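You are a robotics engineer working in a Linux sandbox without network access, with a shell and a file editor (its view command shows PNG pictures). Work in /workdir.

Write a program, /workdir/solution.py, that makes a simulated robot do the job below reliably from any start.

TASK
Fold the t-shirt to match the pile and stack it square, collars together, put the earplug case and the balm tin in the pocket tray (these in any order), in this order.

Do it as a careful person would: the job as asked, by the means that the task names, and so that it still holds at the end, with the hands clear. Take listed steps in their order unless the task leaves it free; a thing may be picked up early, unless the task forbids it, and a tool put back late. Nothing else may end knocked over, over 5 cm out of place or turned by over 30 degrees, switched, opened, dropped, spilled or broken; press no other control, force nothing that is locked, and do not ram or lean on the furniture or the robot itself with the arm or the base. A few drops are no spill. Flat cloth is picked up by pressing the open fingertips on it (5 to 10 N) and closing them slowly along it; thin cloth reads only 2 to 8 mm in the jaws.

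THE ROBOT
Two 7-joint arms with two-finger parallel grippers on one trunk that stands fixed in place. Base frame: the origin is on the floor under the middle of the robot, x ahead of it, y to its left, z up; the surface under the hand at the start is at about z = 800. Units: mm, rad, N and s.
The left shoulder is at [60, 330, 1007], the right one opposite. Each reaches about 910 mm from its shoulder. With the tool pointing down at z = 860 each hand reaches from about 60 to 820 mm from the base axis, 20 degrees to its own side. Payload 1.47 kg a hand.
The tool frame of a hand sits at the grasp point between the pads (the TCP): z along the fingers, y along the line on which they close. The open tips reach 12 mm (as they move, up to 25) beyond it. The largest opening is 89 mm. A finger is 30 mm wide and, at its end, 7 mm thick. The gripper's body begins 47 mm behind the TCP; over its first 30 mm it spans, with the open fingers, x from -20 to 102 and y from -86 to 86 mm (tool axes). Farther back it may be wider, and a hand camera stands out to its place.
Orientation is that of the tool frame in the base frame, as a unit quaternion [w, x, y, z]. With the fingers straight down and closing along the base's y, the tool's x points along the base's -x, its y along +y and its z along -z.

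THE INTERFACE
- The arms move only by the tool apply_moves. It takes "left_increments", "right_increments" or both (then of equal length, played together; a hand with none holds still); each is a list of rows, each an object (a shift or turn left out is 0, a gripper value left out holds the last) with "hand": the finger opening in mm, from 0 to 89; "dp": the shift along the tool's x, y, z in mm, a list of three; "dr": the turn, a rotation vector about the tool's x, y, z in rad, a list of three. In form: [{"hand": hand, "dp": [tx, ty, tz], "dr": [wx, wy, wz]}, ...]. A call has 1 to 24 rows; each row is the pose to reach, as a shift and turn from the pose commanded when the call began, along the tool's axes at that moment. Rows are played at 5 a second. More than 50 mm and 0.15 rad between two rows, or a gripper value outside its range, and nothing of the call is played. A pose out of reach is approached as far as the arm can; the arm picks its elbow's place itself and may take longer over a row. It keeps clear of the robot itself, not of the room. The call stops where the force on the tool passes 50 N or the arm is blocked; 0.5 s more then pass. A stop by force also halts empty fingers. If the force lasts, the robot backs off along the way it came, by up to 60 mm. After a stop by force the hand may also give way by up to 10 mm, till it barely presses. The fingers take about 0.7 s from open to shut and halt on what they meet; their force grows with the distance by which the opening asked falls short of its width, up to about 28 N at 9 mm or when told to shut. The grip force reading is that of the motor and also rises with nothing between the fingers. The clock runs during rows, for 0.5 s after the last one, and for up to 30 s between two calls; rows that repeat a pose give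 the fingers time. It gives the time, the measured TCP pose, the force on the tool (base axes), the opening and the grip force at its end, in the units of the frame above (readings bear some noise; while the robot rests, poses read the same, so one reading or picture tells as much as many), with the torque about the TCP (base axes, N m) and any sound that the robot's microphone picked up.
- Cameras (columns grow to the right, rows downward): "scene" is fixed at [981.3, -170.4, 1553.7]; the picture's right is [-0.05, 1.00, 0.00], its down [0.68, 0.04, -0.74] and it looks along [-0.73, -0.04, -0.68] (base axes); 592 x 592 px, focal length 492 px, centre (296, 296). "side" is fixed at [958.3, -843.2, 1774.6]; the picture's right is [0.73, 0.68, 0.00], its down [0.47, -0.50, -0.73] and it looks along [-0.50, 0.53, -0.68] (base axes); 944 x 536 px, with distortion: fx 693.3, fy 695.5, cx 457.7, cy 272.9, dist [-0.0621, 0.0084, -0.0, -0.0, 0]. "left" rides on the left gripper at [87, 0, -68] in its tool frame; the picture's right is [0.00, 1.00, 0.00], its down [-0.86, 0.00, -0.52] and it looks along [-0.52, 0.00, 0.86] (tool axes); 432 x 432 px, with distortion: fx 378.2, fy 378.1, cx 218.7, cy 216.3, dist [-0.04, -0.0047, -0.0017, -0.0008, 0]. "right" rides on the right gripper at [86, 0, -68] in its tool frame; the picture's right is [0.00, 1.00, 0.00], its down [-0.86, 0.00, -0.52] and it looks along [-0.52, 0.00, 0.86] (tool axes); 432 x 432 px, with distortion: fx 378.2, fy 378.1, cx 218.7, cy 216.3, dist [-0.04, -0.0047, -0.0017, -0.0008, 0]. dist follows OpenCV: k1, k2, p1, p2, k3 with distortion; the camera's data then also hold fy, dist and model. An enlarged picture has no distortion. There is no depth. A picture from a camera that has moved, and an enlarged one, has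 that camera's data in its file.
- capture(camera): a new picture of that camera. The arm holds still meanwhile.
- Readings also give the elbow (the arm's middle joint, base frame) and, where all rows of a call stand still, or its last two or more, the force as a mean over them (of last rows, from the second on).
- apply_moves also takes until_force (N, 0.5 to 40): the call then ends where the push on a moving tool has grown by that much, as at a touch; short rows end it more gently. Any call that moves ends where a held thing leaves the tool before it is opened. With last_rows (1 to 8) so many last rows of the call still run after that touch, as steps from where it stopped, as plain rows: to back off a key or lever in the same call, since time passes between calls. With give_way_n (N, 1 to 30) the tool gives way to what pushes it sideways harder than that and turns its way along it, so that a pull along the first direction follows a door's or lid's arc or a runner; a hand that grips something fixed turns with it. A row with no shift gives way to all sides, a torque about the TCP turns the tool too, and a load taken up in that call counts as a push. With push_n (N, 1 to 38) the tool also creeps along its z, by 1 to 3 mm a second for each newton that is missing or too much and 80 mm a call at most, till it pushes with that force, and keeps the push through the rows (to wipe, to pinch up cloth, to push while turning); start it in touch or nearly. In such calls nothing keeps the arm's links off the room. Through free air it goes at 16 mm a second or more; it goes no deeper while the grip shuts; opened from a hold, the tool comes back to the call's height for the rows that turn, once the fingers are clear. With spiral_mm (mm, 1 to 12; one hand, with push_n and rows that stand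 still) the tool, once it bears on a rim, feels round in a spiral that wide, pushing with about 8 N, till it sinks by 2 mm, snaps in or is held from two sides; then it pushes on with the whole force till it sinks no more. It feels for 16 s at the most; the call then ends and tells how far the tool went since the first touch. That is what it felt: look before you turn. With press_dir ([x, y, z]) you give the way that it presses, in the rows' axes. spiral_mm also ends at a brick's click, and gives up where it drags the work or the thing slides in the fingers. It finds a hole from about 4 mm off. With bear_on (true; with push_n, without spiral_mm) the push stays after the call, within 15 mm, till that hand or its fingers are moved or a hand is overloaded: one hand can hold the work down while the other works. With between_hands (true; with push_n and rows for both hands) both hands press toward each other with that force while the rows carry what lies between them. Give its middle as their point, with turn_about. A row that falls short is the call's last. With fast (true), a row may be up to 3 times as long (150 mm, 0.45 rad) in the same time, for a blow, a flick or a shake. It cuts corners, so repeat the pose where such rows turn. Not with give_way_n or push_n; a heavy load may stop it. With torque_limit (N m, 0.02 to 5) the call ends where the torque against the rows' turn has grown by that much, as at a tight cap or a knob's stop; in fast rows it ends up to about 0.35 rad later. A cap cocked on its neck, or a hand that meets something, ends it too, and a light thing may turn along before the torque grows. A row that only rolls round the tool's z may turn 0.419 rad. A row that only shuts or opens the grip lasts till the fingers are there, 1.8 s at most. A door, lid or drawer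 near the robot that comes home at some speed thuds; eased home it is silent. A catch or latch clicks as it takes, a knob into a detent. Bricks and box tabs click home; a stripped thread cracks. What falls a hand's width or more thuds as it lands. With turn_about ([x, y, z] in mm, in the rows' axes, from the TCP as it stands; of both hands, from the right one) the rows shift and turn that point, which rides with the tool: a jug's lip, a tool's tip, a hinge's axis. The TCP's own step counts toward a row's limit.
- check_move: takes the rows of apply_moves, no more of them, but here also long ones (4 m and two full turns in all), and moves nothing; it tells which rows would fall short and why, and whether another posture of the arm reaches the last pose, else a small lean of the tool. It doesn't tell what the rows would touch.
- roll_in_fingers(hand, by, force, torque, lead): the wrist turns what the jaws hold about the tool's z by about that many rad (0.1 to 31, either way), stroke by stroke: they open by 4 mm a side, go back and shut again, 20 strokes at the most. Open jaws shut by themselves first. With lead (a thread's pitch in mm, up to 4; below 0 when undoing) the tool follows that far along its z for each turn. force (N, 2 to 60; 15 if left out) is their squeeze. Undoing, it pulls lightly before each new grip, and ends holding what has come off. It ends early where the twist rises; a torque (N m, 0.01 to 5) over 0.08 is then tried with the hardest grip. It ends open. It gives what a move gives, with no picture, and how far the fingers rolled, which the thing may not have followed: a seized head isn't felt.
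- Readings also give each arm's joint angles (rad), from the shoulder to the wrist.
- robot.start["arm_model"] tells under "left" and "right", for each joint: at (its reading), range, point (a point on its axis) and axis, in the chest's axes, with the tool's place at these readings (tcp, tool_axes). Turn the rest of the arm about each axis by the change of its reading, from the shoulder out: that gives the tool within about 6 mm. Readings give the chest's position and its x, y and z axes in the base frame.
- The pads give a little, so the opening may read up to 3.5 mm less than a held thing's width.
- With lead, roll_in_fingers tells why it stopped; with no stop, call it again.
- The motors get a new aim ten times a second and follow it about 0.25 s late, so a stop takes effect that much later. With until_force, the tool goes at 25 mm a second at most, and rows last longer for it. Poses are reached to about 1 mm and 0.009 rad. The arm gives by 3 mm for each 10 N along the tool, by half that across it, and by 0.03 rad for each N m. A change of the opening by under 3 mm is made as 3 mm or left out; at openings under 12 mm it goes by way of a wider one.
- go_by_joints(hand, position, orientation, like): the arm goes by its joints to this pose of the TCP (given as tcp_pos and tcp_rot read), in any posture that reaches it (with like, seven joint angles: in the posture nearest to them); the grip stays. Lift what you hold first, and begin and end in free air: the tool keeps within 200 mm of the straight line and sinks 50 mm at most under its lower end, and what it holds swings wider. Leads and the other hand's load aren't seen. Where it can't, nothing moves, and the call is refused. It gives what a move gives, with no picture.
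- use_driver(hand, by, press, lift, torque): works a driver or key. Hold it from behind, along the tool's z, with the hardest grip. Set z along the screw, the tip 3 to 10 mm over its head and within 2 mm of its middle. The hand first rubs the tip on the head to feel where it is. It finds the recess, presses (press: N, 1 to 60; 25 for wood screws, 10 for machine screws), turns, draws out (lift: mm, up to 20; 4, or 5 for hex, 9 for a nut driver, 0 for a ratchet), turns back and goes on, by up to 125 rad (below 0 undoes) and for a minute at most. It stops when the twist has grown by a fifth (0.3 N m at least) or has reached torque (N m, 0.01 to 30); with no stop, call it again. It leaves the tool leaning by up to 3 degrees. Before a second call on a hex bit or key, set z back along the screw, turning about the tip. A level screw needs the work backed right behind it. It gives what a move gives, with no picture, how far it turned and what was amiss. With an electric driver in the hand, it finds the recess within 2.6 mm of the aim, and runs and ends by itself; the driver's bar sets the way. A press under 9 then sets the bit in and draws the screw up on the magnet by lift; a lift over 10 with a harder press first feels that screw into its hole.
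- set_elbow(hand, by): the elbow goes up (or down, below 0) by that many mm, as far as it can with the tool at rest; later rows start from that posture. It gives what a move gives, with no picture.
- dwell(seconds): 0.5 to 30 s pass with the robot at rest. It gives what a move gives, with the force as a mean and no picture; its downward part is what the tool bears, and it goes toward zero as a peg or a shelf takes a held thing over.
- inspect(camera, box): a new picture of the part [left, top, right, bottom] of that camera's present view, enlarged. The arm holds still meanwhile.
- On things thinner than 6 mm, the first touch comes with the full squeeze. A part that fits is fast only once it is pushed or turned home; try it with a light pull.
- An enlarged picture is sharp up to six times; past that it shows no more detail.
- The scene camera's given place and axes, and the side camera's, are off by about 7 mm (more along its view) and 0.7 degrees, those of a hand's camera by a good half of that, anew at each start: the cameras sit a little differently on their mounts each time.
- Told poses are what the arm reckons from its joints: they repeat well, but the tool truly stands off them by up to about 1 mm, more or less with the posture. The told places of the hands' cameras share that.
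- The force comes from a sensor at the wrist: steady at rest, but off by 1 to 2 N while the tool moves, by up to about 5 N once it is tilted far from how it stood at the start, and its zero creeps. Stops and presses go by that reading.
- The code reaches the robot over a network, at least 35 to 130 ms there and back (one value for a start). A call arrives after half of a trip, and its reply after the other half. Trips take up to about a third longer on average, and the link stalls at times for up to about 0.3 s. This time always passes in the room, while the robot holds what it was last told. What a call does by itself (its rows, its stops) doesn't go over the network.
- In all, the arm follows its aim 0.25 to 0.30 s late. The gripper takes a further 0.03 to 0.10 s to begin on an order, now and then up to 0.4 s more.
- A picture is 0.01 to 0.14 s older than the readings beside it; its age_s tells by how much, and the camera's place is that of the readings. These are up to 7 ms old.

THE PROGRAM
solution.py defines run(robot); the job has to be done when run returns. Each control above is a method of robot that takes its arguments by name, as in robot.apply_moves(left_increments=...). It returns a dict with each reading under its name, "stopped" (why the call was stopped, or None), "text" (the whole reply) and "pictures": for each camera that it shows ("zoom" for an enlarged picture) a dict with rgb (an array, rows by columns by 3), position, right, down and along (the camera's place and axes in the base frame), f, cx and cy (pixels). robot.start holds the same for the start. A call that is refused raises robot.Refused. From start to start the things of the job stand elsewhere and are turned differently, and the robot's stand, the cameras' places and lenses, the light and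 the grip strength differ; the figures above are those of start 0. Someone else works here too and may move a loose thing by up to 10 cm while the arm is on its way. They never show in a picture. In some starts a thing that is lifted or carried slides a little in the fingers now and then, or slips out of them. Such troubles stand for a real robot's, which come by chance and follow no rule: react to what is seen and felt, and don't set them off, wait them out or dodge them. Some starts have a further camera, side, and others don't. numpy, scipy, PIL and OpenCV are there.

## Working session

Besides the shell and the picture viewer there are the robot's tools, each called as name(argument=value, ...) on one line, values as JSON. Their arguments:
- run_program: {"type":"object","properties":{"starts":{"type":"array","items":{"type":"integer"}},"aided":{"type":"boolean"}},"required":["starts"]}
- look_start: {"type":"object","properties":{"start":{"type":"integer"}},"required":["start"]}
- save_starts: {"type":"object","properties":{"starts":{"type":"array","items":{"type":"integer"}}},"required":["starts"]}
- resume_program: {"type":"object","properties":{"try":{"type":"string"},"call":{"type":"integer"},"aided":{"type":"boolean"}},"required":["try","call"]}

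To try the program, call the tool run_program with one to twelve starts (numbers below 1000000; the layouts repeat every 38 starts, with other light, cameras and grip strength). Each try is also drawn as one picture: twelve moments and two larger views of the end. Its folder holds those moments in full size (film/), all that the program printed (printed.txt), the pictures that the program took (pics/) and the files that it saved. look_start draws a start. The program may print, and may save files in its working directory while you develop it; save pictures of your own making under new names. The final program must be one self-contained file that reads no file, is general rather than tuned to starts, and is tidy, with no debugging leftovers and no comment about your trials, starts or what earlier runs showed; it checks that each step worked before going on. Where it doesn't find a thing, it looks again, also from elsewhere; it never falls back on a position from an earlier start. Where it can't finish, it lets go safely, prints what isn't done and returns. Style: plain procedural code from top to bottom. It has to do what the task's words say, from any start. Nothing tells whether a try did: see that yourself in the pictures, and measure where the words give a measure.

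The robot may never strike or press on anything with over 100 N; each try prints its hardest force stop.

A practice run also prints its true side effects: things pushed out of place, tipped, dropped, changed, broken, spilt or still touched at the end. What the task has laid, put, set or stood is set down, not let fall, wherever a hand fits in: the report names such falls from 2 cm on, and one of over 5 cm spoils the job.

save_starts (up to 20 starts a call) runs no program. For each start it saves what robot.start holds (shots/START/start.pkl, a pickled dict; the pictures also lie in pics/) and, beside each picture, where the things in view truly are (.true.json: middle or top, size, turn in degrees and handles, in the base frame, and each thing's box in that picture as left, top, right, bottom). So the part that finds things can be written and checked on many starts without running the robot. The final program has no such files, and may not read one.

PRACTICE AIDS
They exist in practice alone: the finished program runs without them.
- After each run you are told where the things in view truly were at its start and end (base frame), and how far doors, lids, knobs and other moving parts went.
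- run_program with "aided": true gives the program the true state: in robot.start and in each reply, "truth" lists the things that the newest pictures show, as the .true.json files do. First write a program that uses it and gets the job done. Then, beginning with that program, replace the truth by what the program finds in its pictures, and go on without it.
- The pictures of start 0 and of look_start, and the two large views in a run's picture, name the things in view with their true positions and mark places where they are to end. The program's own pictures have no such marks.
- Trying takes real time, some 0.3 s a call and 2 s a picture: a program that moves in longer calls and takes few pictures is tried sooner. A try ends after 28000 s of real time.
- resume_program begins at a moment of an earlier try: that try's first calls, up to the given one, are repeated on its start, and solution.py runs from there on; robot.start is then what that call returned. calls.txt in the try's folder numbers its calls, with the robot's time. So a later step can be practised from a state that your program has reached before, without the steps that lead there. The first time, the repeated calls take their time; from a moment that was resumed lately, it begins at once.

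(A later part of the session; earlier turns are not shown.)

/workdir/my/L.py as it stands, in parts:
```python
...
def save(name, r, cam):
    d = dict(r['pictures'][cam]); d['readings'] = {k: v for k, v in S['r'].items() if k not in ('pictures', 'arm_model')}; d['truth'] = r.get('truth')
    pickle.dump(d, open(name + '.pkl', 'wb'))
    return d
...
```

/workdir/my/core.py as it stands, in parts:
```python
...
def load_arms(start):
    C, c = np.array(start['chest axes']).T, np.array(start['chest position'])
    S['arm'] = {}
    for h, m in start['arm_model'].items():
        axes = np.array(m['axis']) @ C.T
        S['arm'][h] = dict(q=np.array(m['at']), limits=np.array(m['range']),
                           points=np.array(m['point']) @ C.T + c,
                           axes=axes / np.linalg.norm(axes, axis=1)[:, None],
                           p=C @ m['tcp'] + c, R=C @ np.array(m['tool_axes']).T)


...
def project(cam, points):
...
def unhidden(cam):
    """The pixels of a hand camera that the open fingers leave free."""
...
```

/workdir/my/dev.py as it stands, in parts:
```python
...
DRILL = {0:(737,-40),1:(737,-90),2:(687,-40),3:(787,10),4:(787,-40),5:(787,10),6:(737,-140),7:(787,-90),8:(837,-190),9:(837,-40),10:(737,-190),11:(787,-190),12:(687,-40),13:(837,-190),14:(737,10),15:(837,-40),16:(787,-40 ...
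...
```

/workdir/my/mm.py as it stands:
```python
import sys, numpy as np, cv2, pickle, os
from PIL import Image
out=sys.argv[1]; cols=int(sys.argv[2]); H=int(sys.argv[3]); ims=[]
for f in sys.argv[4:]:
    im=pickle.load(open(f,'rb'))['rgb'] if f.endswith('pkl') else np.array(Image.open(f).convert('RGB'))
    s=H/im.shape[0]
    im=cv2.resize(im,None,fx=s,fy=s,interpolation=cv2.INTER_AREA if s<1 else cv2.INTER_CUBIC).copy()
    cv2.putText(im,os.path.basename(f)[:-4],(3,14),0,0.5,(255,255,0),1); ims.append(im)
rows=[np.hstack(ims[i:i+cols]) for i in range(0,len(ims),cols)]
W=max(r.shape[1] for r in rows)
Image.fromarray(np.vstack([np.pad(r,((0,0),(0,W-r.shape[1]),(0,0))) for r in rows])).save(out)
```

run_program(starts=[40,50,38,59,39,42,52,46,62,47], aided=true)

```text
start 40: the program ran to its end; ended at 0 s after 5 calls; force stops 0; side effects: none; picture: runs/011_start40/film.png
truly, at the start (base frame, mm): blue crew t-shirt middle [347.0, -491.0, 845.0], its own corners (two of the hem, then the upper outer ends) [[240.0, -500.0, 808.0], [359.0, -485.0, 801.0], [244.0, -556.0, 802.0], [275.0, -432.0, 801.0]], the middle of its top edge [475.0, -524.0, 803.0], 11% lying open; earplug case middle [455.0, 133.0, 810.0], turned -73.0 degrees; pocket tray top [316.0, 116.0, 804.0], turned -84.0 degrees; balm tin middle [427.0, 25.0, 810.0], turned -95.0 degrees; drill driver chuck middle [687.0, -40.0, 1007.0], turned to -0.0 degrees (shut 0.0, open 360.0); pocket tray middle [316.0, 116.0, 812.0], turned -84.0 degrees; drill driver middle [795.0, -40.0, 944.0], turned 90.0 degrees; drill driver battery release button middle [756.0, -40.0, 838.0], slid to -0.0 (shut 0.0, open 4.0)
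truly, at the end (base frame, mm): blue crew t-shirt middle [347.0, -491.0, 845.0], its own corners (two of the hem, then the upper outer ends) [[240.0, -500.0, 808.0], [359.0, -485.0, 801.0], [244.0, -556.0, 802.0], [275.0, -432.0, 801.0]], the middle of its top edge [475.0, -524.0, 803.0], 11% lying open; earplug case middle [455.0, 133.0, 810.0], turned -73.0 degrees; pocket tray top [316.0, 116.0, 804.0], turned -84.0 degrees; balm tin middle [427.0, 25.0, 810.0], turned -95.0 degrees; drill driver chuck middle [687.0, -40.0, 1007.0], turned to -0.0 degrees (shut 0.0, open 360.0); pocket tray middle [316.0, 116.0, 812.0], turned -84.0 degrees; drill driver middle [795.0, -40.0, 944.0], turned 90.0 degrees; drill driver battery release button middle [756.0, -40.0, 838.0], slid to -0.0 (shut 0.0, open 4.0)
truly, parts that move: drill driver chuck turns from 0 (shut) to 360 (open) degrees: -0 at the start, -0 to -0 on the way, -0 at the end; drill driver battery release button slides from 0 (shut) to 4 (open) mm: -0 at the start, -0 to -0 on the way, -0 at the end

start 50: the program ran to its end; ended at 98 s after 49 calls; force stops 0; side effects: none; picture: runs/011_start50/film.png
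truly, at the start (base frame, mm): blue crew t-shirt middle [437.0, -483.0, 845.0], its own corners (two of the hem, then the upper outer ends) [[329.0, -485.0, 808.0], [449.0, -477.0, 801.0], [330.0, -542.0, 801.0], [368.0, -419.0, 801.0]], the middle of its top edge [562.0, -523.0, 803.0], 12% lying open; earplug case middle [410.0, 123.0, 810.0], turned -98.0 degrees; pocket tray top [307.0, 100.0, 804.0], turned -95.0 degrees; balm tin middle [434.0, 30.0, 810.0], turned -96.0 degrees; drill driver chuck middle [687.0, -40.0, 1007.0], turned to -0.0 degrees (shut 0.0, open 360.0); pocket tray middle [307.0, 100.0, 812.0], turned -95.0 degrees; drill driver trigger middle [782.0, -40.0, 959.0], slid to -0.0 (shut 0.0, open 8.0); drill driver middle [795.0, -40.0, 944.0], turned 90.0 degrees
truly, at the end (base frame, mm): blue crew t-shirt middle [493.0, -228.0, 810.0], its own corners (two of the hem, then the upper outer ends) [[388.0, -31.0, 802.0], [686.0, -340.0, 801.0], [720.0, -384.0, 803.0], [358.0, 0.0, 801.0]], the middle of its top edge [610.0, -124.0, 802.0], 52% lying open; earplug case middle [410.0, 123.0, 810.0], turned -98.0 degrees; pocket tray top [307.0, 100.0, 804.0], turned -95.0 degrees; balm tin middle [434.0, 30.0, 810.0], turned -96.0 degrees; pocket tray middle [307.0, 100.0, 812.0], turned -95.0 degrees; drill driver chuck middle [687.0, -40.0, 1007.0], turned to -0.0 degrees (shut 0.0, open 360.0); drill driver battery release button middle [756.0, -40.0, 838.0], slid to -0.0 (shut 0.0, open 4.0); drill driver trigger middle [782.0, -40.0, 959.0], slid to -0.0 (shut 0.0, open 8.0); drill driver middle [795.0, -40.0, 944.0], turned 90.0 degrees
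truly, parts that move: drill driver chuck turns from 0 (shut) to 360 (open) degrees: -0 at the start, -0 to -0 on the way, -0 at the end; drill driver trigger slides from 0 (shut) to 8 (open) mm: -0 at the start, -0 to -0 on the way, -0 at the end; drill driver battery release button slides from 0 (shut) to 4 (open) mm: -0 at the start, -0 to -0 on the way, -0 at the end; drill driver direction switch slides from 0 (shut) to 8 (open) mm: 0 at the start, 0 to 0 on the way, 0 at the end

start 38: the program ran to its end; ended at 143 s after 75 calls; force stops 0; side effects: none; picture: runs/011_start38/film.png
truly, at the start (base frame, mm): blue crew t-shirt middle [480.0, -499.0, 845.0], its own corners (two of the hem, then the upper outer ends) [[373.0, -510.0, 808.0], [492.0, -492.0, 801.0], [379.0, -567.0, 801.0], [406.0, -442.0, 801.0]], the middle of its top edge [609.0, -528.0, 803.0], 11% lying open; earplug case middle [461.0, 128.0, 810.0], turned -61.0 degrees; pocket tray top [355.0, 95.0, 804.0], turned -97.0 degrees; balm tin middle [456.0, 17.0, 810.0], turned -90.0 degrees; drill driver chuck middle [737.0, -40.0, 1007.0], turned to -0.0 degrees (shut 0.0, open 360.0); pocket tray middle [355.0, 95.0, 812.0], turned -97.0 degrees; drill driver middle [845.0, -40.0, 944.0], turned 90.0 degrees; drill driver battery release button middle [806.0, -40.0, 838.0], slid to -0.0 (shut 0.0, open 4.0)
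truly, at the end (base frame, mm): blue crew t-shirt middle [482.0, -691.0, 849.0], its own corners (two of the hem, then the upper outer ends) [[554.0, -533.0, 810.0], [491.0, -696.0, 854.0], [468.0, -642.0, 841.0], [518.0, -585.0, 832.0]], the middle of its top edge [605.0, -647.0, 858.0], 23% lying open; earplug case middle [461.0, 128.0, 810.0], turned -61.0 degrees; pocket tray top [355.0, 95.0, 804.0], turned -97.0 degrees; balm tin middle [456.0, 17.0, 810.0], turned -90.0 degrees; pocket tray middle [355.0, 95.0, 812.0], turned -97.0 degrees; folded crew t-shirt middle [513.0, -748.0, 829.0], turned -82.0 degrees; folded crew t-shirt middle [516.0, -740.0, 809.0], turned -86.0 degrees
truly, parts that move: drill driver chuck turns from 0 (shut) to 360 (open) degrees: -0 at the start, -0 to -0 on the way, -0 at the end; drill driver battery release button slides from 0 (shut) to 4 (open) mm: -0 at the start, -0 to -0 on the way, -0 at the end; drill driver trigger slides from 0 (shut) to 8 (open) mm: -0 at the start, -0 to -0 on the way, -0 at the end; glue gun trigger slides from 0 (shut) to 12 (open) mm: -0 at the start, -0 to -0 on the way, -0 at the end; drill driver direction switch slides from 0 (shut) to 8 (open) mm: 0 at the start, 0 to 0 on the way, 0 at the end; glue gun switch turns from -8 (shut) to 8 (open) degrees: -8 at the start, -8 to -8 on the way, -8 at the end

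start 59: the program ran to its end; ended at 48 s after 31 calls; force stops 1, the hardest at 59 N; side effects: crew tee is still touched; picture: runs/011_start59/film.png
truly, at the start (base frame, mm): blue crew t-shirt middle [403.0, -479.0, 845.0], its own corners (two of the hem, then the upper outer ends) [[295.0, -484.0, 808.0], [414.0, -473.0, 801.0], [297.0, -539.0, 802.0], [332.0, -417.0, 801.0]], the middle of its top edge [529.0, -516.0, 803.0], 11% lying open; earplug case middle [479.0, 99.0, 810.0], turned -91.0 degrees; pocket tray top [349.0, 88.0, 804.0], turned -90.0 degrees; balm tin middle [468.0, 16.0, 810.0], turned -125.0 degrees; pocket tray middle [349.0, 88.0, 812.0], turned -90.0 degrees
truly, at the end (base frame, mm): blue crew t-shirt middle [324.0, -35.0, 967.0], its own corners (two of the hem, then the upper outer ends) [[246.0, -16.0, 875.0], [464.0, -63.0, 802.0], [357.0, -5.0, 1089.0], [310.0, -21.0, 1186.0]], the middle of its top edge [417.0, -52.0, 977.0], 8% lying open; earplug case middle [479.0, 101.0, 810.0], turned -90.0 degrees; pocket tray top [346.0, 86.0, 804.0], turned -92.0 degrees; balm tin middle [468.0, 16.0, 810.0], turned -125.0 degrees; pocket tray middle [346.0, 86.0, 812.0], turned -92.0 degrees
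truly, parts that move: drill driver chuck turns from 0 (shut) to 360 (open) degrees: -0 at the start, -0 to -0 on the way, -0 at the end; drill driver trigger slides from 0 (shut) to 8 (open) mm: -0 at the start, -0 to -0 on the way, -0 at the end; drill driver battery release button slides from 0 (shut) to 4 (open) mm: -0 at the start, -0 to -0 on the way, -0 at the end; drill driver direction switch slides from 0 (shut) to 8 (open) mm: 0 at the start, 0 to 0 on the way, 0 at the end

start 39: the program ran to its end; ended at 90 s after 49 calls; force stops 0; side effects: none; picture: runs/011_start39/film.png
truly, at the start (base frame, mm): blue crew t-shirt middle [462.0, -534.0, 845.0], its own corners (two of the hem, then the upper outer ends) [[354.0, -541.0, 808.0], [473.0, -527.0, 801.0], [358.0, -598.0, 801.0], [390.0, -473.0, 801.0]], the middle of its top edge [589.0, -567.0, 803.0], 12% lying open; earplug case middle [458.0, 48.0, 810.0], turned -88.0 degrees; pocket tray top [370.0, 14.0, 804.0], turned -88.0 degrees; balm tin middle [483.0, -41.0, 810.0], turned -97.0 degrees; drill driver chuck middle [737.0, -90.0, 1007.0], turned to -0.0 degrees (shut 0.0, open 360.0); pocket tray middle [370.0, 14.0, 812.0], turned -88.0 degrees; drill driver trigger middle [832.0, -90.0, 959.0], slid to -0.0 (shut 0.0, open 8.0); drill driver middle [845.0, -90.0, 944.0], turned 90.0 degrees; drill driver direction switch middle [862.0, -94.0, 974.0], slid to 0.0 (shut 0.0, open 8.0); drill driver battery release button middle [806.0, -90.0, 838.0], slid to -0.0 (shut 0.0, open 4.0); folded crew t-shirt middle [512.0, -784.0, 829.0], turned -83.0 degrees
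truly, at the end (base frame, mm): blue crew t-shirt middle [474.0, -332.0, 809.0], its own corners (two of the hem, then the upper outer ends) [[516.0, -107.0, 803.0], [626.0, -535.0, 802.0], [509.0, -605.0, 801.0], [482.0, -90.0, 802.0]], the middle of its top edge [668.0, -314.0, 802.0], 52% lying open; earplug case middle [458.0, 48.0, 810.0], turned -88.0 degrees; pocket tray top [370.0, 14.0, 804.0], turned -88.0 degrees; balm tin middle [483.0, -41.0, 810.0], turned -97.0 degrees; pocket tray middle [370.0, 14.0, 812.0], turned -88.0 degrees; folded crew t-shirt middle [512.0, -784.0, 829.0], turned -83.0 degrees; folded crew t-shirt middle [517.0, -785.0, 809.0], turned -86.0 degrees
truly, parts that move: drill driver chuck turns from 0 (shut) to 360 (open) degrees: -0 at the start, -0 to -0 on the way, -0 at the end; drill driver trigger slides from 0 (shut) to 8 (open) mm: -0 at the start, -0 to -0 on the way, -0 at the end; drill driver direction switch slides from 0 (shut) to 8 (open) mm: 0 at the start, 0 to 0 on the way, 0 at the end; drill driver battery release button slides from 0 (shut) to 4 (open) mm: -0 at the start, -0 to -0 on the way, -0 at the end

start 42: the program ran to its end; ended at 151 s after 75 calls; force stops 0; side effects: none; picture: runs/011_start42/film.png
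truly, at the start (base frame, mm): blue crew t-shirt middle [438.0, -509.0, 845.0], its own corners (two of the hem, then the upper outer ends) [[331.0, -518.0, 808.0], [450.0, -503.0, 801.0], [335.0, -573.0, 802.0], [366.0, -450.0, 801.0]], the middle of its top edge [566.0, -542.0, 803.0], 11% lying open; earplug case middle [560.0, 136.0, 810.0], turned -92.0 degrees; pocket tray top [423.0, 128.0, 804.0], turned -79.0 degrees; balm tin middle [545.0, 31.0, 810.0], turned -116.0 degrees; pocket tray middle [423.0, 128.0, 812.0], turned -79.0 degrees; folded crew t-shirt middle [543.0, -755.0, 829.0], turned -94.0 degrees; folded crew t-shirt middle [547.0, -768.0, 809.0], turned -97.0 degrees; drill driver chuck middle [787.0, -40.0, 1007.0], turned to -0.0 degrees (shut 0.0, open 360.0)
truly, at the end (base frame, mm): blue crew t-shirt middle [510.0, -708.0, 849.0], its own corners (two of the hem, then the upper outer ends) [[579.0, -571.0, 812.0], [522.0, -716.0, 846.0], [522.0, -643.0, 840.0], [531.0, -600.0, 801.0]], the middle of its top edge [650.0, -708.0, 849.0], 25% lying open; earplug case middle [560.0, 136.0, 810.0], turned -92.0 degrees; pocket tray top [423.0, 128.0, 804.0], turned -79.0 degrees; balm tin middle [545.0, 31.0, 810.0], turned -116.0 degrees; pocket tray middle [423.0, 128.0, 812.0], turned -79.0 degrees; folded crew t-shirt middle [546.0, -768.0, 829.0], turned -92.0 degrees; folded crew t-shirt middle [548.0, -770.0, 809.0], turned -96.0 degrees
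truly, parts that move: drill driver chuck turns from 0 (shut) to 360 (open) degrees: -0 at the start, -0 to -0 on the way, -0 at the end; drill driver battery release button slides from 0 (shut) to 4 (open) mm: -0 at the start, -0 to -0 on the way, -0 at the end; drill driver trigger slides from 0 (shut) to 8 (open) mm: -0 at the start, -0 to -0 on the way, -0 at the end; drill driver direction switch slides from 0 (shut) to 8 (open) mm: 0 at the start, 0 to 0 on the way, 0 at the end

start 52: the program ran to its end; ended at 147 s after 73 calls; force stops 0; side effects: none; picture: runs/011_start52/film.png
truly, at the start (base frame, mm): blue crew t-shirt middle [455.0, -460.0, 845.0], its own corners (two of the hem, then the upper outer ends) [[349.0, -474.0, 808.0], [466.0, -454.0, 801.0], [356.0, -524.0, 801.0], [380.0, -405.0, 801.0]], the middle of its top edge [584.0, -488.0, 803.0], 11% lying open; earplug case middle [497.0, 187.0, 810.0], turned -98.0 degrees; pocket tray top [370.0, 154.0, 804.0], turned -96.0 degrees; balm tin middle [493.0, 63.0, 810.0], turned -105.0 degrees; pocket tray middle [370.0, 154.0, 812.0], turned -96.0 degrees; drill driver chuck middle [737.0, 10.0, 1007.0], turned to -0.0 degrees (shut 0.0, open 360.0)
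truly, at the end (base frame, mm): blue crew t-shirt middle [522.0, -690.0, 850.0], its own corners (two of the hem, then the upper outer ends) [[589.0, -655.0, 850.0], [579.0, -725.0, 847.0], [619.0, -644.0, 842.0], [532.0, -709.0, 850.0]], the middle of its top edge [700.0, -758.0, 820.0], 28% lying open; earplug case middle [497.0, 187.0, 810.0], turned -98.0 degrees; pocket tray top [370.0, 154.0, 804.0], turned -96.0 degrees; balm tin middle [493.0, 63.0, 810.0], turned -105.0 degrees; pocket tray middle [370.0, 154.0, 812.0], turned -96.0 degrees; folded crew t-shirt middle [513.0, -712.0, 809.0], turned -103.0 degrees; folded crew t-shirt middle [500.0, -724.0, 829.0], turned -104.0 degrees
truly, parts that move: drill driver chuck turns from 0 (shut) to 360 (open) degrees: -0 at the start, -0 to -0 on the way, -0 at the end; drill driver trigger slides from 0 (shut) to 8 (open) mm: -0 at the start, -0 to -0 on the way, -0 at the end; drill driver battery release button slides from 0 (shut) to 4 (open) mm: -0 at the start, -0 to -0 on the way, -0 at the end; drill driver direction switch slides from 0 (shut) to 8 (open) mm: 0 at the start, 0 to 0 on the way, 0 at the end; fluted dowel slides from 0 (shut) to 25 (open) mm: 0 at the start, 0 to 0 on the way, 0 at the end; arbor press ram slides from 0 (shut) to 40 (open) mm: -0 at the start, -0 to -0 on the way, -0 at the end; arbor press lever turns from 0 (shut) to 100 (open) degrees: -0 at the start, -0 to -0 on the way, -0 at the end; glue gun trigger slides from 0 (shut) to 12 (open) mm: -0 at the start, -0 to -0 on the way, -0 at the end

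start 46: the program ran to its end; ended at 169 s after 76 calls; force stops 0; side effects: none; picture: runs/011_start46/film.png
truly, at the start (base frame, mm): blue crew t-shirt middle [562.0, -656.0, 845.0], its own corners (two of the hem, then the upper outer ends) [[456.0, -671.0, 808.0], [573.0, -649.0, 801.0], [463.0, -728.0, 801.0], [486.0, -601.0, 801.0]], the middle of its top edge [692.0, -681.0, 803.0], 12% lying open; earplug case middle [593.0, -25.0, 810.0], turned -117.0 degrees; pocket tray top [479.0, -67.0, 804.0], turned -96.0 degrees; balm tin middle [596.0, -161.0, 810.0], turned -68.0 degrees
truly, at the end (base frame, mm): blue crew t-shirt middle [550.0, -829.0, 840.0], its own corners (two of the hem, then the upper outer ends) [[657.0, -703.0, 805.0], [591.0, -919.0, 843.0], [594.0, -935.0, 851.0], [613.0, -743.0, 801.0]], the middle of its top edge [677.0, -843.0, 841.0], 28% lying open; earplug case middle [593.0, -25.0, 810.0], turned -117.0 degrees; pocket tray top [479.0, -67.0, 804.0], turned -96.0 degrees; balm tin middle [596.0, -161.0, 810.0], turned -68.0 degrees; folded crew t-shirt middle [581.0, -921.0, 809.0], turned -90.0 degrees; folded crew t-shirt middle [577.0, -932.0, 829.0], turned -87.0 degrees
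truly, parts that move: drill driver chuck turns from 0 (shut) to 360 (open) degrees: -0 at the start, -0 to -0 on the way, -0 at the end; drill driver battery release button slides from 0 (shut) to 4 (open) mm: -0 at the start, -0 to -0 on the way, -0 at the end; drill driver trigger slides from 0 (shut) to 8 (open) mm: -0 at the start, -0 to -0 on the way, -0 at the end; drill driver direction switch slides from 0 (shut) to 8 (open) mm: 0 at the start, 0 to 0 on the way, 0 at the end

start 62: the program ran to its end; ended at 152 s after 75 calls; force stops 0; side effects: none; picture: runs/011_start62/film.png
truly, at the start (base frame, mm): blue crew t-shirt middle [480.0, -587.0, 845.0], its own corners (two of the hem, then the upper outer ends) [[372.0, -594.0, 808.0], [491.0, -580.0, 801.0], [376.0, -650.0, 801.0], [408.0, -526.0, 801.0]], the middle of its top edge [607.0, -620.0, 803.0], 11% lying open; earplug case middle [529.0, 37.0, 810.0], turned -79.0 degrees; pocket tray top [380.0, 22.0, 804.0], turned -94.0 degrees; balm tin middle [547.0, -77.0, 810.0], turned -113.0 degrees
truly, at the end (base frame, mm): blue crew t-shirt middle [540.0, -871.0, 857.0], its own corners (two of the hem, then the upper outer ends) [[635.0, -852.0, 869.0], [597.0, -852.0, 848.0], [593.0, -786.0, 840.0], [614.0, -936.0, 864.0]], the middle of its top edge [706.0, -874.0, 841.0], 22% lying open; earplug case middle [529.0, 37.0, 810.0], turned -79.0 degrees; pocket tray top [380.0, 22.0, 804.0], turned -94.0 degrees; balm tin middle [547.0, -77.0, 810.0], turned -113.0 degrees; pocket tray middle [380.0, 22.0, 812.0], turned -94.0 degrees; folded crew t-shirt middle [564.0, -876.0, 809.0], turned -88.0 degrees; folded crew t-shirt middle [563.0, -893.0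, 829.0], turned -85.0 degrees
truly, parts that move: drill driver chuck turns from 0 (shut) to 360 (open) degrees: -0 at the start, -0 to -0 on the way, -0 at the end; drill driver battery release button slides from 0 (shut) to 4 (open) mm: -0 at the start, -0 to -0 on the way, -0 at the end; drill driver trigger slides from 0 (shut) to 8 (open) mm: -0 at the start, -0 to -0 on the way, -0 at the end; drill driver direction switch slides from 0 (shut) to 8 (open) mm: 0 at the start, 0 to 0 on the way, 0 at the end; fluted dowel slides from 0 (shut) to 25 (open) mm: 0 at the start, 0 to 0 on the way, 0 at the end; arbor press ram slides from 0 (shut) to 40 (open) mm: -0 at the start, -0 to -0 on the way, -0 at the end; arbor press lever turns from 0 (shut) to 100 (open) degrees: -0 at the start, -0 to -0 on the way, -0 at the end; glue gun trigger slides from 0 (shut) to 12 (open) mm: -0 at the start, -0 to -0 on the way, -0 at the end

start 47: the program ran to its end; ended at 148 s after 75 calls; force stops 0; side effects: none; picture: runs/011_start47/film.png
truly, at the start (base frame, mm): blue crew t-shirt middle [536.0, -487.0, 845.0], its own corners (two of the hem, then the upper outer ends) [[428.0, -492.0, 808.0], [547.0, -480.0, 801.0], [431.0, -549.0, 801.0], [464.0, -426.0, 801.0]], the middle of its top edge [662.0, -521.0, 803.0], 11% lying open; earplug case middle [560.0, 103.0, 810.0], turned -61.0 degrees; pocket tray top [441.0, 76.0, 804.0], turned -98.0 degrees; balm tin middle [579.0, -6.0, 810.0], turned -65.0 degrees; pocket tray middle [441.0, 76.0, 812.0], turned -98.0 degrees
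truly, at the end (base frame, mm): blue crew t-shirt middle [617.0, -693.0, 846.0], its own corners (two of the hem, then the upper outer ends) [[688.0, -500.0, 813.0], [696.0, -744.0, 848.0], [652.0, -656.0, 840.0], [671.0, -569.0, 806.0]], the middle of its top edge [787.0, -727.0, 828.0], 27% lying open; earplug case middle [560.0, 103.0, 810.0], turned -61.0 degrees; pocket tray top [441.0, 76.0, 804.0], turned -98.0 degrees; balm tin middle [579.0, -6.0, 810.0], turned -65.0 degrees; pocket tray middle [441.0, 76.0, 812.0], turned -98.0 degrees; folded crew t-shirt middle [606.0, -750.0, 809.0], turned -93.0 degrees; folded crew t-shirt middle [592.0, -768.0, 829.0], turned -92.0 degrees
truly, parts that move: drill driver chuck turns from 0 (shut) to 360 (open) degrees: -0 at the start, -0 to -0 on the way, -0 at the end; drill driver battery release button slides from 0 (shut) to 4 (open) mm: -0 at the start, -0 to -0 on the way, -0 at the end; drill driver trigger slides from 0 (shut) to 8 (open) mm: -0 at the start, -0 to -0 on the way, -0 at the end; drill driver direction switch slides from 0 (shut) to 8 (open) mm: 0 at the start, 0 to 0 on the way, 0 at the end; fluted dowel slides from 0 (shut) to 25 (open) mm: 0 at the start, 0 to 0 on the way, 0 at the end; arbor press ram slides from 0 (shut) to 40 (open) mm: -0 at the start, -0 to -0 on the way, -0 at the end; arbor press lever turns from 0 (shut) to 100 (open) degrees: -0 at the start, -0 to -0 on the way, -0 at the end; glue gun trigger slides from 0 (shut) to 12 (open) mm: -0 at the start, -0 to -0 on the way, -0 at the end
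```

```bash
cd /workdir; cat > my/pv.py <<'E'
# pv.py out cols scale  run:glob[,glob] ...   plan view mosaics in table frame
import sys,glob,pickle,os
exec(open('/workdir/my/core.py').read()); exec(open('/workdir/my/dev.py').read())
from PIL import Image
out,cols,sc=sys.argv[1],int(sys.argv[2]),float(sys.argv[3]); u0,u1,v0,v1,z=map(float,sys.argv[4].split(',')); ims=[]
for a in sys.argv[5:]:
    run,pats=a.split(':'); fs=[f for p in pats.split(',') for f in sorted(glob.glob(f'/workdir/runs/{run}/{p}.pkl'))]
    o=np.array(DRILL[int(run.split('start')[1])%38])-[480.,0]; res=2/sc
    X,Y=np.meshgrid(np.arange(u1,u0,-res)+o[0],np.arange(v1,v0,-res)+o[1],indexing='ij'); G=np.dstack([X,Y])
    im=np.zeros(X.shape+(3,),np.uint8); best=np.full(X.shape,np.inf)
    for f in fs:
        c=pickle.load(open(f,'rb')); uv=project(c,np.dstack([G,np.full_like(X,z)])).astype(np.float32)
        off=np.linalg.norm(G-c['position'][:2],axis=-1)+1000*(cv2.remap(unhidden(c),uv,None,cv2.INTER_NEAREST)==0); use=off<best
        im[use]=cv2.remap(c['rgb'],uv,None,cv2.INTER_CUBIC)[use]; best[use]=off[use]
    im=np.clip(255*(im/max(np.percentile(im,97),1))**0.85,0,255).astype(np.uint8)
    for u in range(0,int(u1),100):
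        for v in range(int(np.ceil(v0/100))*100,int(v1),100): cv2.circle(im,(int((v1-v)/res),int((u1-u)/res)),1,(255,0,0),-1)
    cv2.putText(im,run.replace('_start',' ')+' '+pats[:18],(3,13),0,0.45,(255,255,0),1); ims.append(im)
while len(ims)%cols: ims.append(ims[0]*0)
Image.fromarray(np.vstack([np.hstack(ims[i:i+cols]) for i in range(0,len(ims),cols)])).save(out)
E
for k in 40 50 59 39; do echo == $k; tail -n 7 runs/011_start$k/log.txt | cut -c1-220; done; ls runs/011_start62/*.pkl | xargs -n1 basename | tr '\n' ' '
python3 my/pv.py my/v.png 5 0.9 -60,620,-650,150,803 $(for k in 50 38 39 42 52 46 62 47 59; do echo "011_start$k:*lay1_right"; done) ;python3 my/pv.py my/v2.png 5 0.9 -60,620,-650,150,803 $(for k in 50 38 39 42 52 46 62 47; do echo "011_start$k:*lay2_right"; done)
```

```text
== 40
[0 0.0] 40 {'B': 1, 'open': 60, 'arr': 1, 'over': 0, 'grip': 1, 'lift': 70}
[0 0.0] ===== heap
[2 0.0] truth {'centre': [347.0, -491.0, 845.0], 'own_corners': [[240.0, -500.0, 808.0], [359.0, -485.0, 801.0], [244.0, -556.0, 802.0], [275.0, -432.0, 801.0]], 'neck': [475.0, -524.0, 803.0], 'lies_open': 0.11, 'top_z'
[3 0.0] TROUBLE it found no way there; nothing moved
== 50
[1095 93.3] folded (array([ 359., -323.]), np.float64(219.296740956929), np.float64(0.8709677419354839)) neck [[87.0, 350.5], [-90.78947368421052, 372.5]] sides [np.float64(257.5), np.float64(235.5)]
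[1095 93.3] ===== jp
[1095 93.3] pinch left [502. -61.] 806.0 ridge 39 yaw 39 pitch 0
[1095 93.3] pinch right [ 307. -220.] 806.0 ridge 39 yaw 39 pitch 0
[1099 96.2]     l[ 364. -116.  984.] F[-0.  1. -0.] g44.4 r[ 425. -235. 1155.] F[0. 0. 0.] g45.2  left hand out of reach, approached as far as the arm can: row 6 (row 6: the arm would meet the other arm; short by 13.0 mm
[1101 97.1]     l[ 364. -116.  984.] F[-0.  1. -0.] g44.4 r[ 426. -235. 1155.] F[-0. -0. -0.] g45.2 stopped in row 2 (left hand): the arm was blocked (arm near the other arm); the commanded pose is now the measured one
[1101 97.1] TROUBLE stopped in row 2 (left hand): the arm was blocked (arm near the other arm); the commanded pose is now the measured one
== 59
[730 43.2] ===== spread
[744 44.0]     l[ 410.  177. 1083.] F[ 3. 15.  1.] g4.4 r[386. 129. 948.] F[ -3. -14.  -3.] g60.1  right hand out of reach, approached as far as the arm can: row 1 (row 1: the arm would meet the other arm; short by 39.0 
[785 46.0]     l[ 404.  167. 1087.] F[1. 2. 0.] g4.4 r[382. 114. 961.] F[-1. -2. -1.] g60.1 stopped in row 7 (right hand): the force on the tool changed by as much as was asked; the commanded pose now lies on the row's l
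[785 46.0] half 63.40623170868733 end u 480
[789 46.0] ===== lay1
[835 48.2]     l[ 310.  -30. 1198.] F[ 4.  1. -0.] g3.9 r[ 295.  -90. 1085.] F[-6. -6.  0.] g60.1 stopped in row 8 (left hand): the force on the tool passed its limit at 59 N (the readings are from after the stop) (hand 
[835 48.2] TROUBLE stopped in row 8 (left hand): the force on the tool passed its limit at 59 N (the readings are from after the stop) (hand on the other arm); the commanded pose is now the measured one
== 39
[961 84.6]     l[ 286. -139.  859.] F[ 0. -0. -0.] g4.0 r[ 341. -568.  842.] F[ 1.  1. -2.] g5.2  left hand out of reach, approached as far as the arm can: row 14 (row 14: the arm would meet the other arm; short by 29.0 
[987 87.4]     l[ 252. -145.  924.] F[-0. -0.  0.] g44.4 r[ 305. -574.  905.] F[ 1.  1. -1.] g45.1  left hand out of reach, approached as far as the arm can: row 6 (row 6: the arm would meet the other arm; short by 16.0 
[989 88.1]     l[ 252. -145.  924.] F[-0. -0.  0.] g44.4 r[ 305. -574.  905.] F[ 1.  2. -1.] g45.1 stopped in row 1 (left hand): the arm was blocked (arm near the other arm); the commanded pose is now the measured one le
[991 89.0]     l[ 252. -145.  924.] F[-0. -0.  0.] g44.4 r[ 305. -574.  905.] F[ 1.  1. -1.] g88.8  right hand out of reach, approached as far as the arm can: row 1 (row 1: the arm would meet the other arm; short by 42.0
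[994 89.9]     l[ 252. -145.  924.] F[-0. -0.  0.] g44.4 r[ 305. -574.  905.] F[ 1.  1. -2.] g88.8  right hand out of reach, approached as far as the arm can: row 1 (row 1: the arm would meet the other arm; short by 43.0
[995 89.9] truth {'centre': [474.0, -332.0, 809.0], 'own_corners': [[516.0, -107.0, 803.0], [626.0, -535.0, 802.0], [509.0, -605.0, 801.0], [482.0, -90.0, 802.0]], 'neck': [668.0, -314.0, 802.0], 'lies_open': 0.52, 'top_
[995 89.9] TROUBLE no neck
p01_heap_scene.pkl p02_heap_right.pkl p03_air_left.pkl p04_air_left.pkl p05_layB_right.pkl p06_spread_scene.pkl p07_lay1_right.pkl p08_lay1_right.pkl p09_lay2_scene.pkl p10_lay2_right.pkl p11_lay2_right.pkl p12_jp_scene.pkl p13_jp_scene.pkl p14_drag_right.pkl p15_drag_right.pkl p16_drag_scene.pkl p17_drag_right.pkl p18_drag_scene.pkl p19_drag_right.pkl 
```

View /workdir/my/v.png

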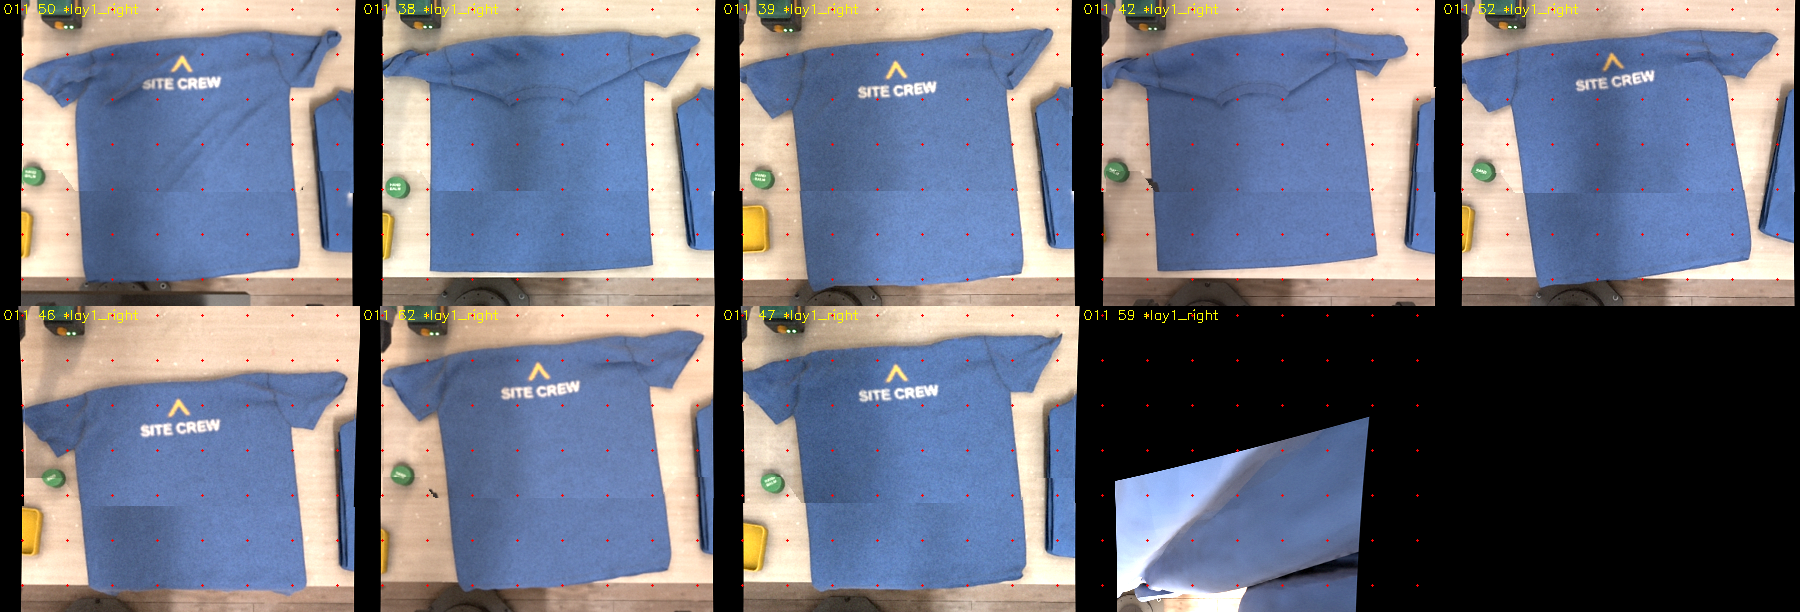

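View /workdir/my/v2.png

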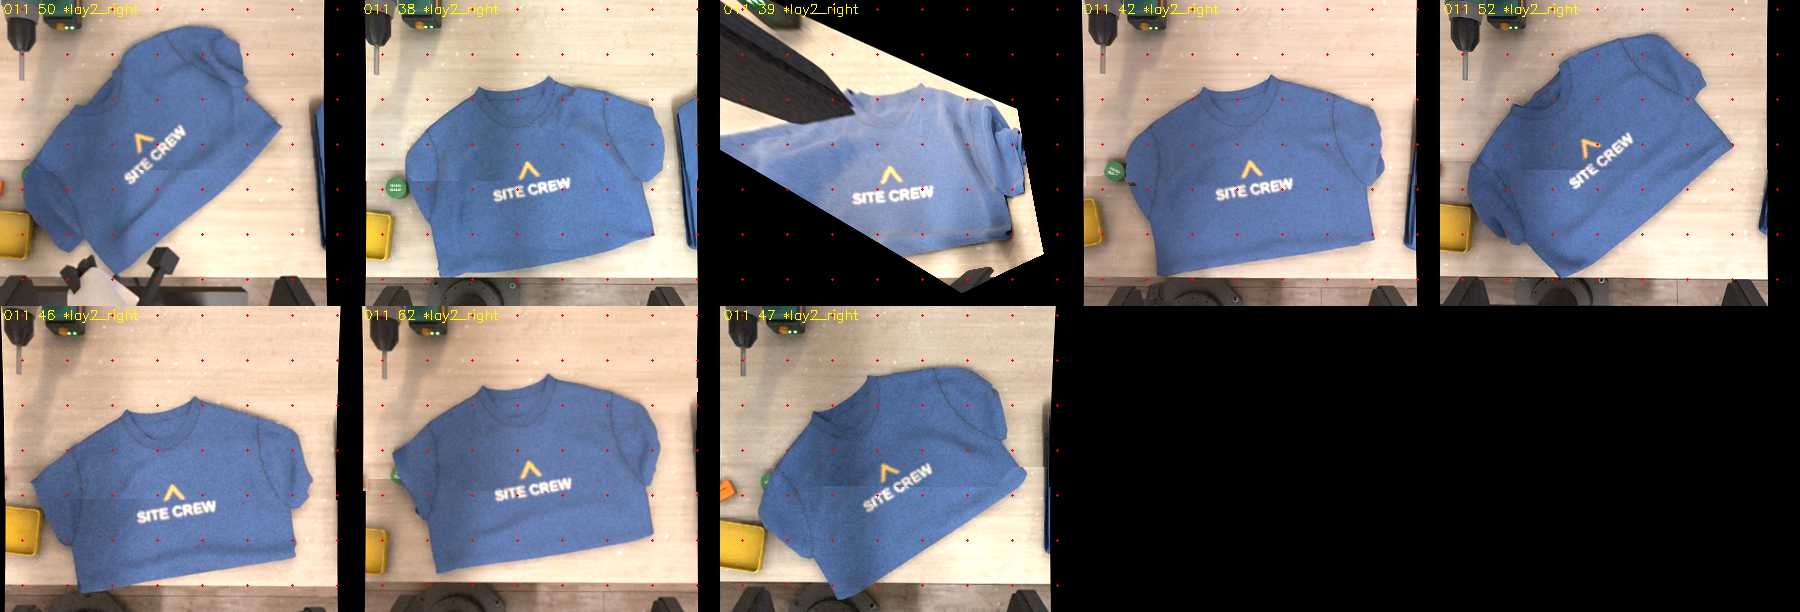

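```bash
cd /workdir; python3 my/pv.py my/v.png 6 1.1 -60,520,-500,40,812 $(for k in 38 42 52 46 62 47; do echo "011_start$k:p15*"; done) ; python3 my/pv.py my/v2.png 6 1.1 -20,540,-940,-400,850 $(for k in 38 42 52 46 62 47; do echo "011_start$k:p17*"; done); python3 my/mm.py my/m1.png 6 300 $(for k in 38 42 52 46 62 47; do echo runs/011_start$k/p19*.pkl; done); python3 - <<'E'
from PIL import Image
a=[Image.open(f'/workdir/my/{n}.png') for n in ('v','v2','m1')]
o=Image.new('RGB',(max(i.width for i in a),sum(i.height for i in a))); y=0
for i in a: o.paste(i,(0,y)); y+=i.height
o.save('/workdir/my/v.png')
E
for k in 38 42 52 46 62 47; do echo == $k; head -1 runs/011_start$k/log.txt; grep -E 'folded|packet' runs/011_start$k/log.txt | sed -E 's/np.float64|array//g; s/([0-9]\.[0-9])[0-9]+/\1/g' | cut -c1-230; done
```

```text
== 38
[0 0.0] 38 {'B': 3, 'open': 60, 'arr': 1, 'over': 15, 'grip': 2, 'lift': 110}
[1061 86.8] folded (([ 299., -329.]), (191.2), (0.8)) neck [[75.0, 411.5], [-79.0, 405.5]] sides [(240.5), (242.5)]
[1343 115.0] packet (([ 503., -601.]), (98.0), (1.0)) (([ 503., -875.]), (-85.7), (1.0)) (([ 333., -732.]), (184.1), (0.9)) width 273 neck [[76.0, 349.5], [-63.0, 353.5]]
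[1349 118.5] packet (([ 487., -116.]), (75.1), (0.9)) (([ 389., -375.]), (-101.6), (0.7)) (([ 282., -220.]), (163.1), (0.9)) width 276 neck [[51.0, 363.5], [-107.0, 370.5]]
== 42
[0 0.0] 42 {'B': 3, 'open': 45, 'arr': 1, 'over': 0, 'grip': 2, 'lift': 70}
[1129 89.9] folded (([ 353., -304.]), (188.5), (1.0)) neck [[81.0, 396.5], [-70.0, 402.5]] sides [(241.5), (240.5)]
[1422 123.1] packet (([ 553., -623.]), (87.1), (1.0)) (([ 545., -893.]), (-96.6), (0.9)) (([ 365., -729.]), (173.6), (0.9)) width 269 neck [[74.0, 343.5], [-65.0, 348.5]]
[1426 125.8] packet (([500., -98.]), (77.5), (0.7)) (([ 446., -368.]), (-107.9), (0.7)) (([ 338., -207.]), (169.3), (0.8)) width 276 neck [[46.0, 362.5], [-104.0, 360.5]]
== 52
[0 0.0] 52 {'B': 2, 'open': 60, 'arr': 2, 'th3': 60, 'over': 0, 'grip': 1, 'lift': 70}
[1099 89.9] folded (([ 397., -306.]), (220.0), (1.0)) neck [[74.0, 386.5], [-75.0, 388.5]] sides [(241.5), (241.5)]
[1401 120.8] packet (([ 503., -568.]), (80.7), (1.0)) (([ 495., -843.]), (-102.9), (0.9)) (([ 332., -675.]), (167.4), (1.0)) width 272 neck [[76.0, 348.5], [-64.0, 354.5]]
[1407 124.3] packet (([ 379., -230.]), (150.3), (0.8)) (([ 607., -381.]), (-31.0), (0.7)) (([ 409., -434.]), (242.2), (1.0)) width 273 neck [[77.5, 365.5], [-49.6, 329.5]]
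== 46
[0 0.0] 46 {'B': 1, 'open': 60, 'arr': 1, 'over': 15, 'grip': 2, 'lift': 70}
[1163 104.2] folded (([ 382., -456.]), (189.5), (1.0)) neck [[72.0, 381.5], [-79.0, 386.5]] sides [(243.5), (245.5)]
[1437 136.4] packet (([ 595., -776.]), (93.4), (0.9)) (([  599., -1052.]), (-89.8), (0.9)) (([ 392., -886.]), (179.3), (0.9)) width 276 neck [[78.0, 352.5], [-61.0, 356.5]]
[1444 140.4] packet (([ 580., -235.]), (74.8), (1.0)) (([ 541., -506.]), (-94.3), (0.5)) (([ 381., -339.]), (171.4), (0.6)) width 274 neck [[61.0, 348.5], [-49.0, 330.5]]
== 62
[0 0.0] 62 {'B': 2, 'open': 45, 'arr': 1, 'over': 15, 'grip': 1, 'lift': 70}
[1024 97.7] folded (([ 374., -400.]), (188.7), (1.0)) neck [[80.0, 390.5], [-66.0, 394.5]] sides [(244.5), (242.5)]
[1331 127.7] packet (([ 553., -732.]), (95.1), (1.0)) (([  553., -1002.]), (-88.2), (1.0)) (([ 377., -843.]), (180.9), (0.8)) width 269 neck [[77.0, 343.5], [-61.0, 348.5]]
[1336 131.2] packet (([ 529., -218.]), (76.7), (1.0)) (([ 492., -471.]), (-107.0), (0.7)) (([ 333., -299.]), (165.4), (0.8)) width 254 neck [[50.0, 373.5], [-93.0, 366.5]]
== 47
[0 0.0] 47 {'B': 1, 'open': 60, 'arr': 2, 'th3': 80, 'over': 0, 'grip': 2, 'lift': 110}
[1042 93.7] folded (([ 455., -369.]), (213.0), (1.0)) neck [[71.0, 390.5], [-75.0, 390.5]] sides [(252.5), (249.5)]
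[1333 122.1] packet (([ 603., -609.]), (91.6), (1.0)) (([ 603., -883.]), (-93.0), (1.0)) (([ 424., -725.]), (177.2), (1.0)) width 274 neck [[75.0, 348.5], [-61.0, 353.5]]
[1338 125.6] packet (([ 413., -242.]), (169.6), (0.9)) (([ 660., -326.]), (-13.3), (0.6)) (([ 514., -430.]), (260.4), (0.8)) width 259 neck [[77.0, 341.5], [-107.0, 323.5]]
```

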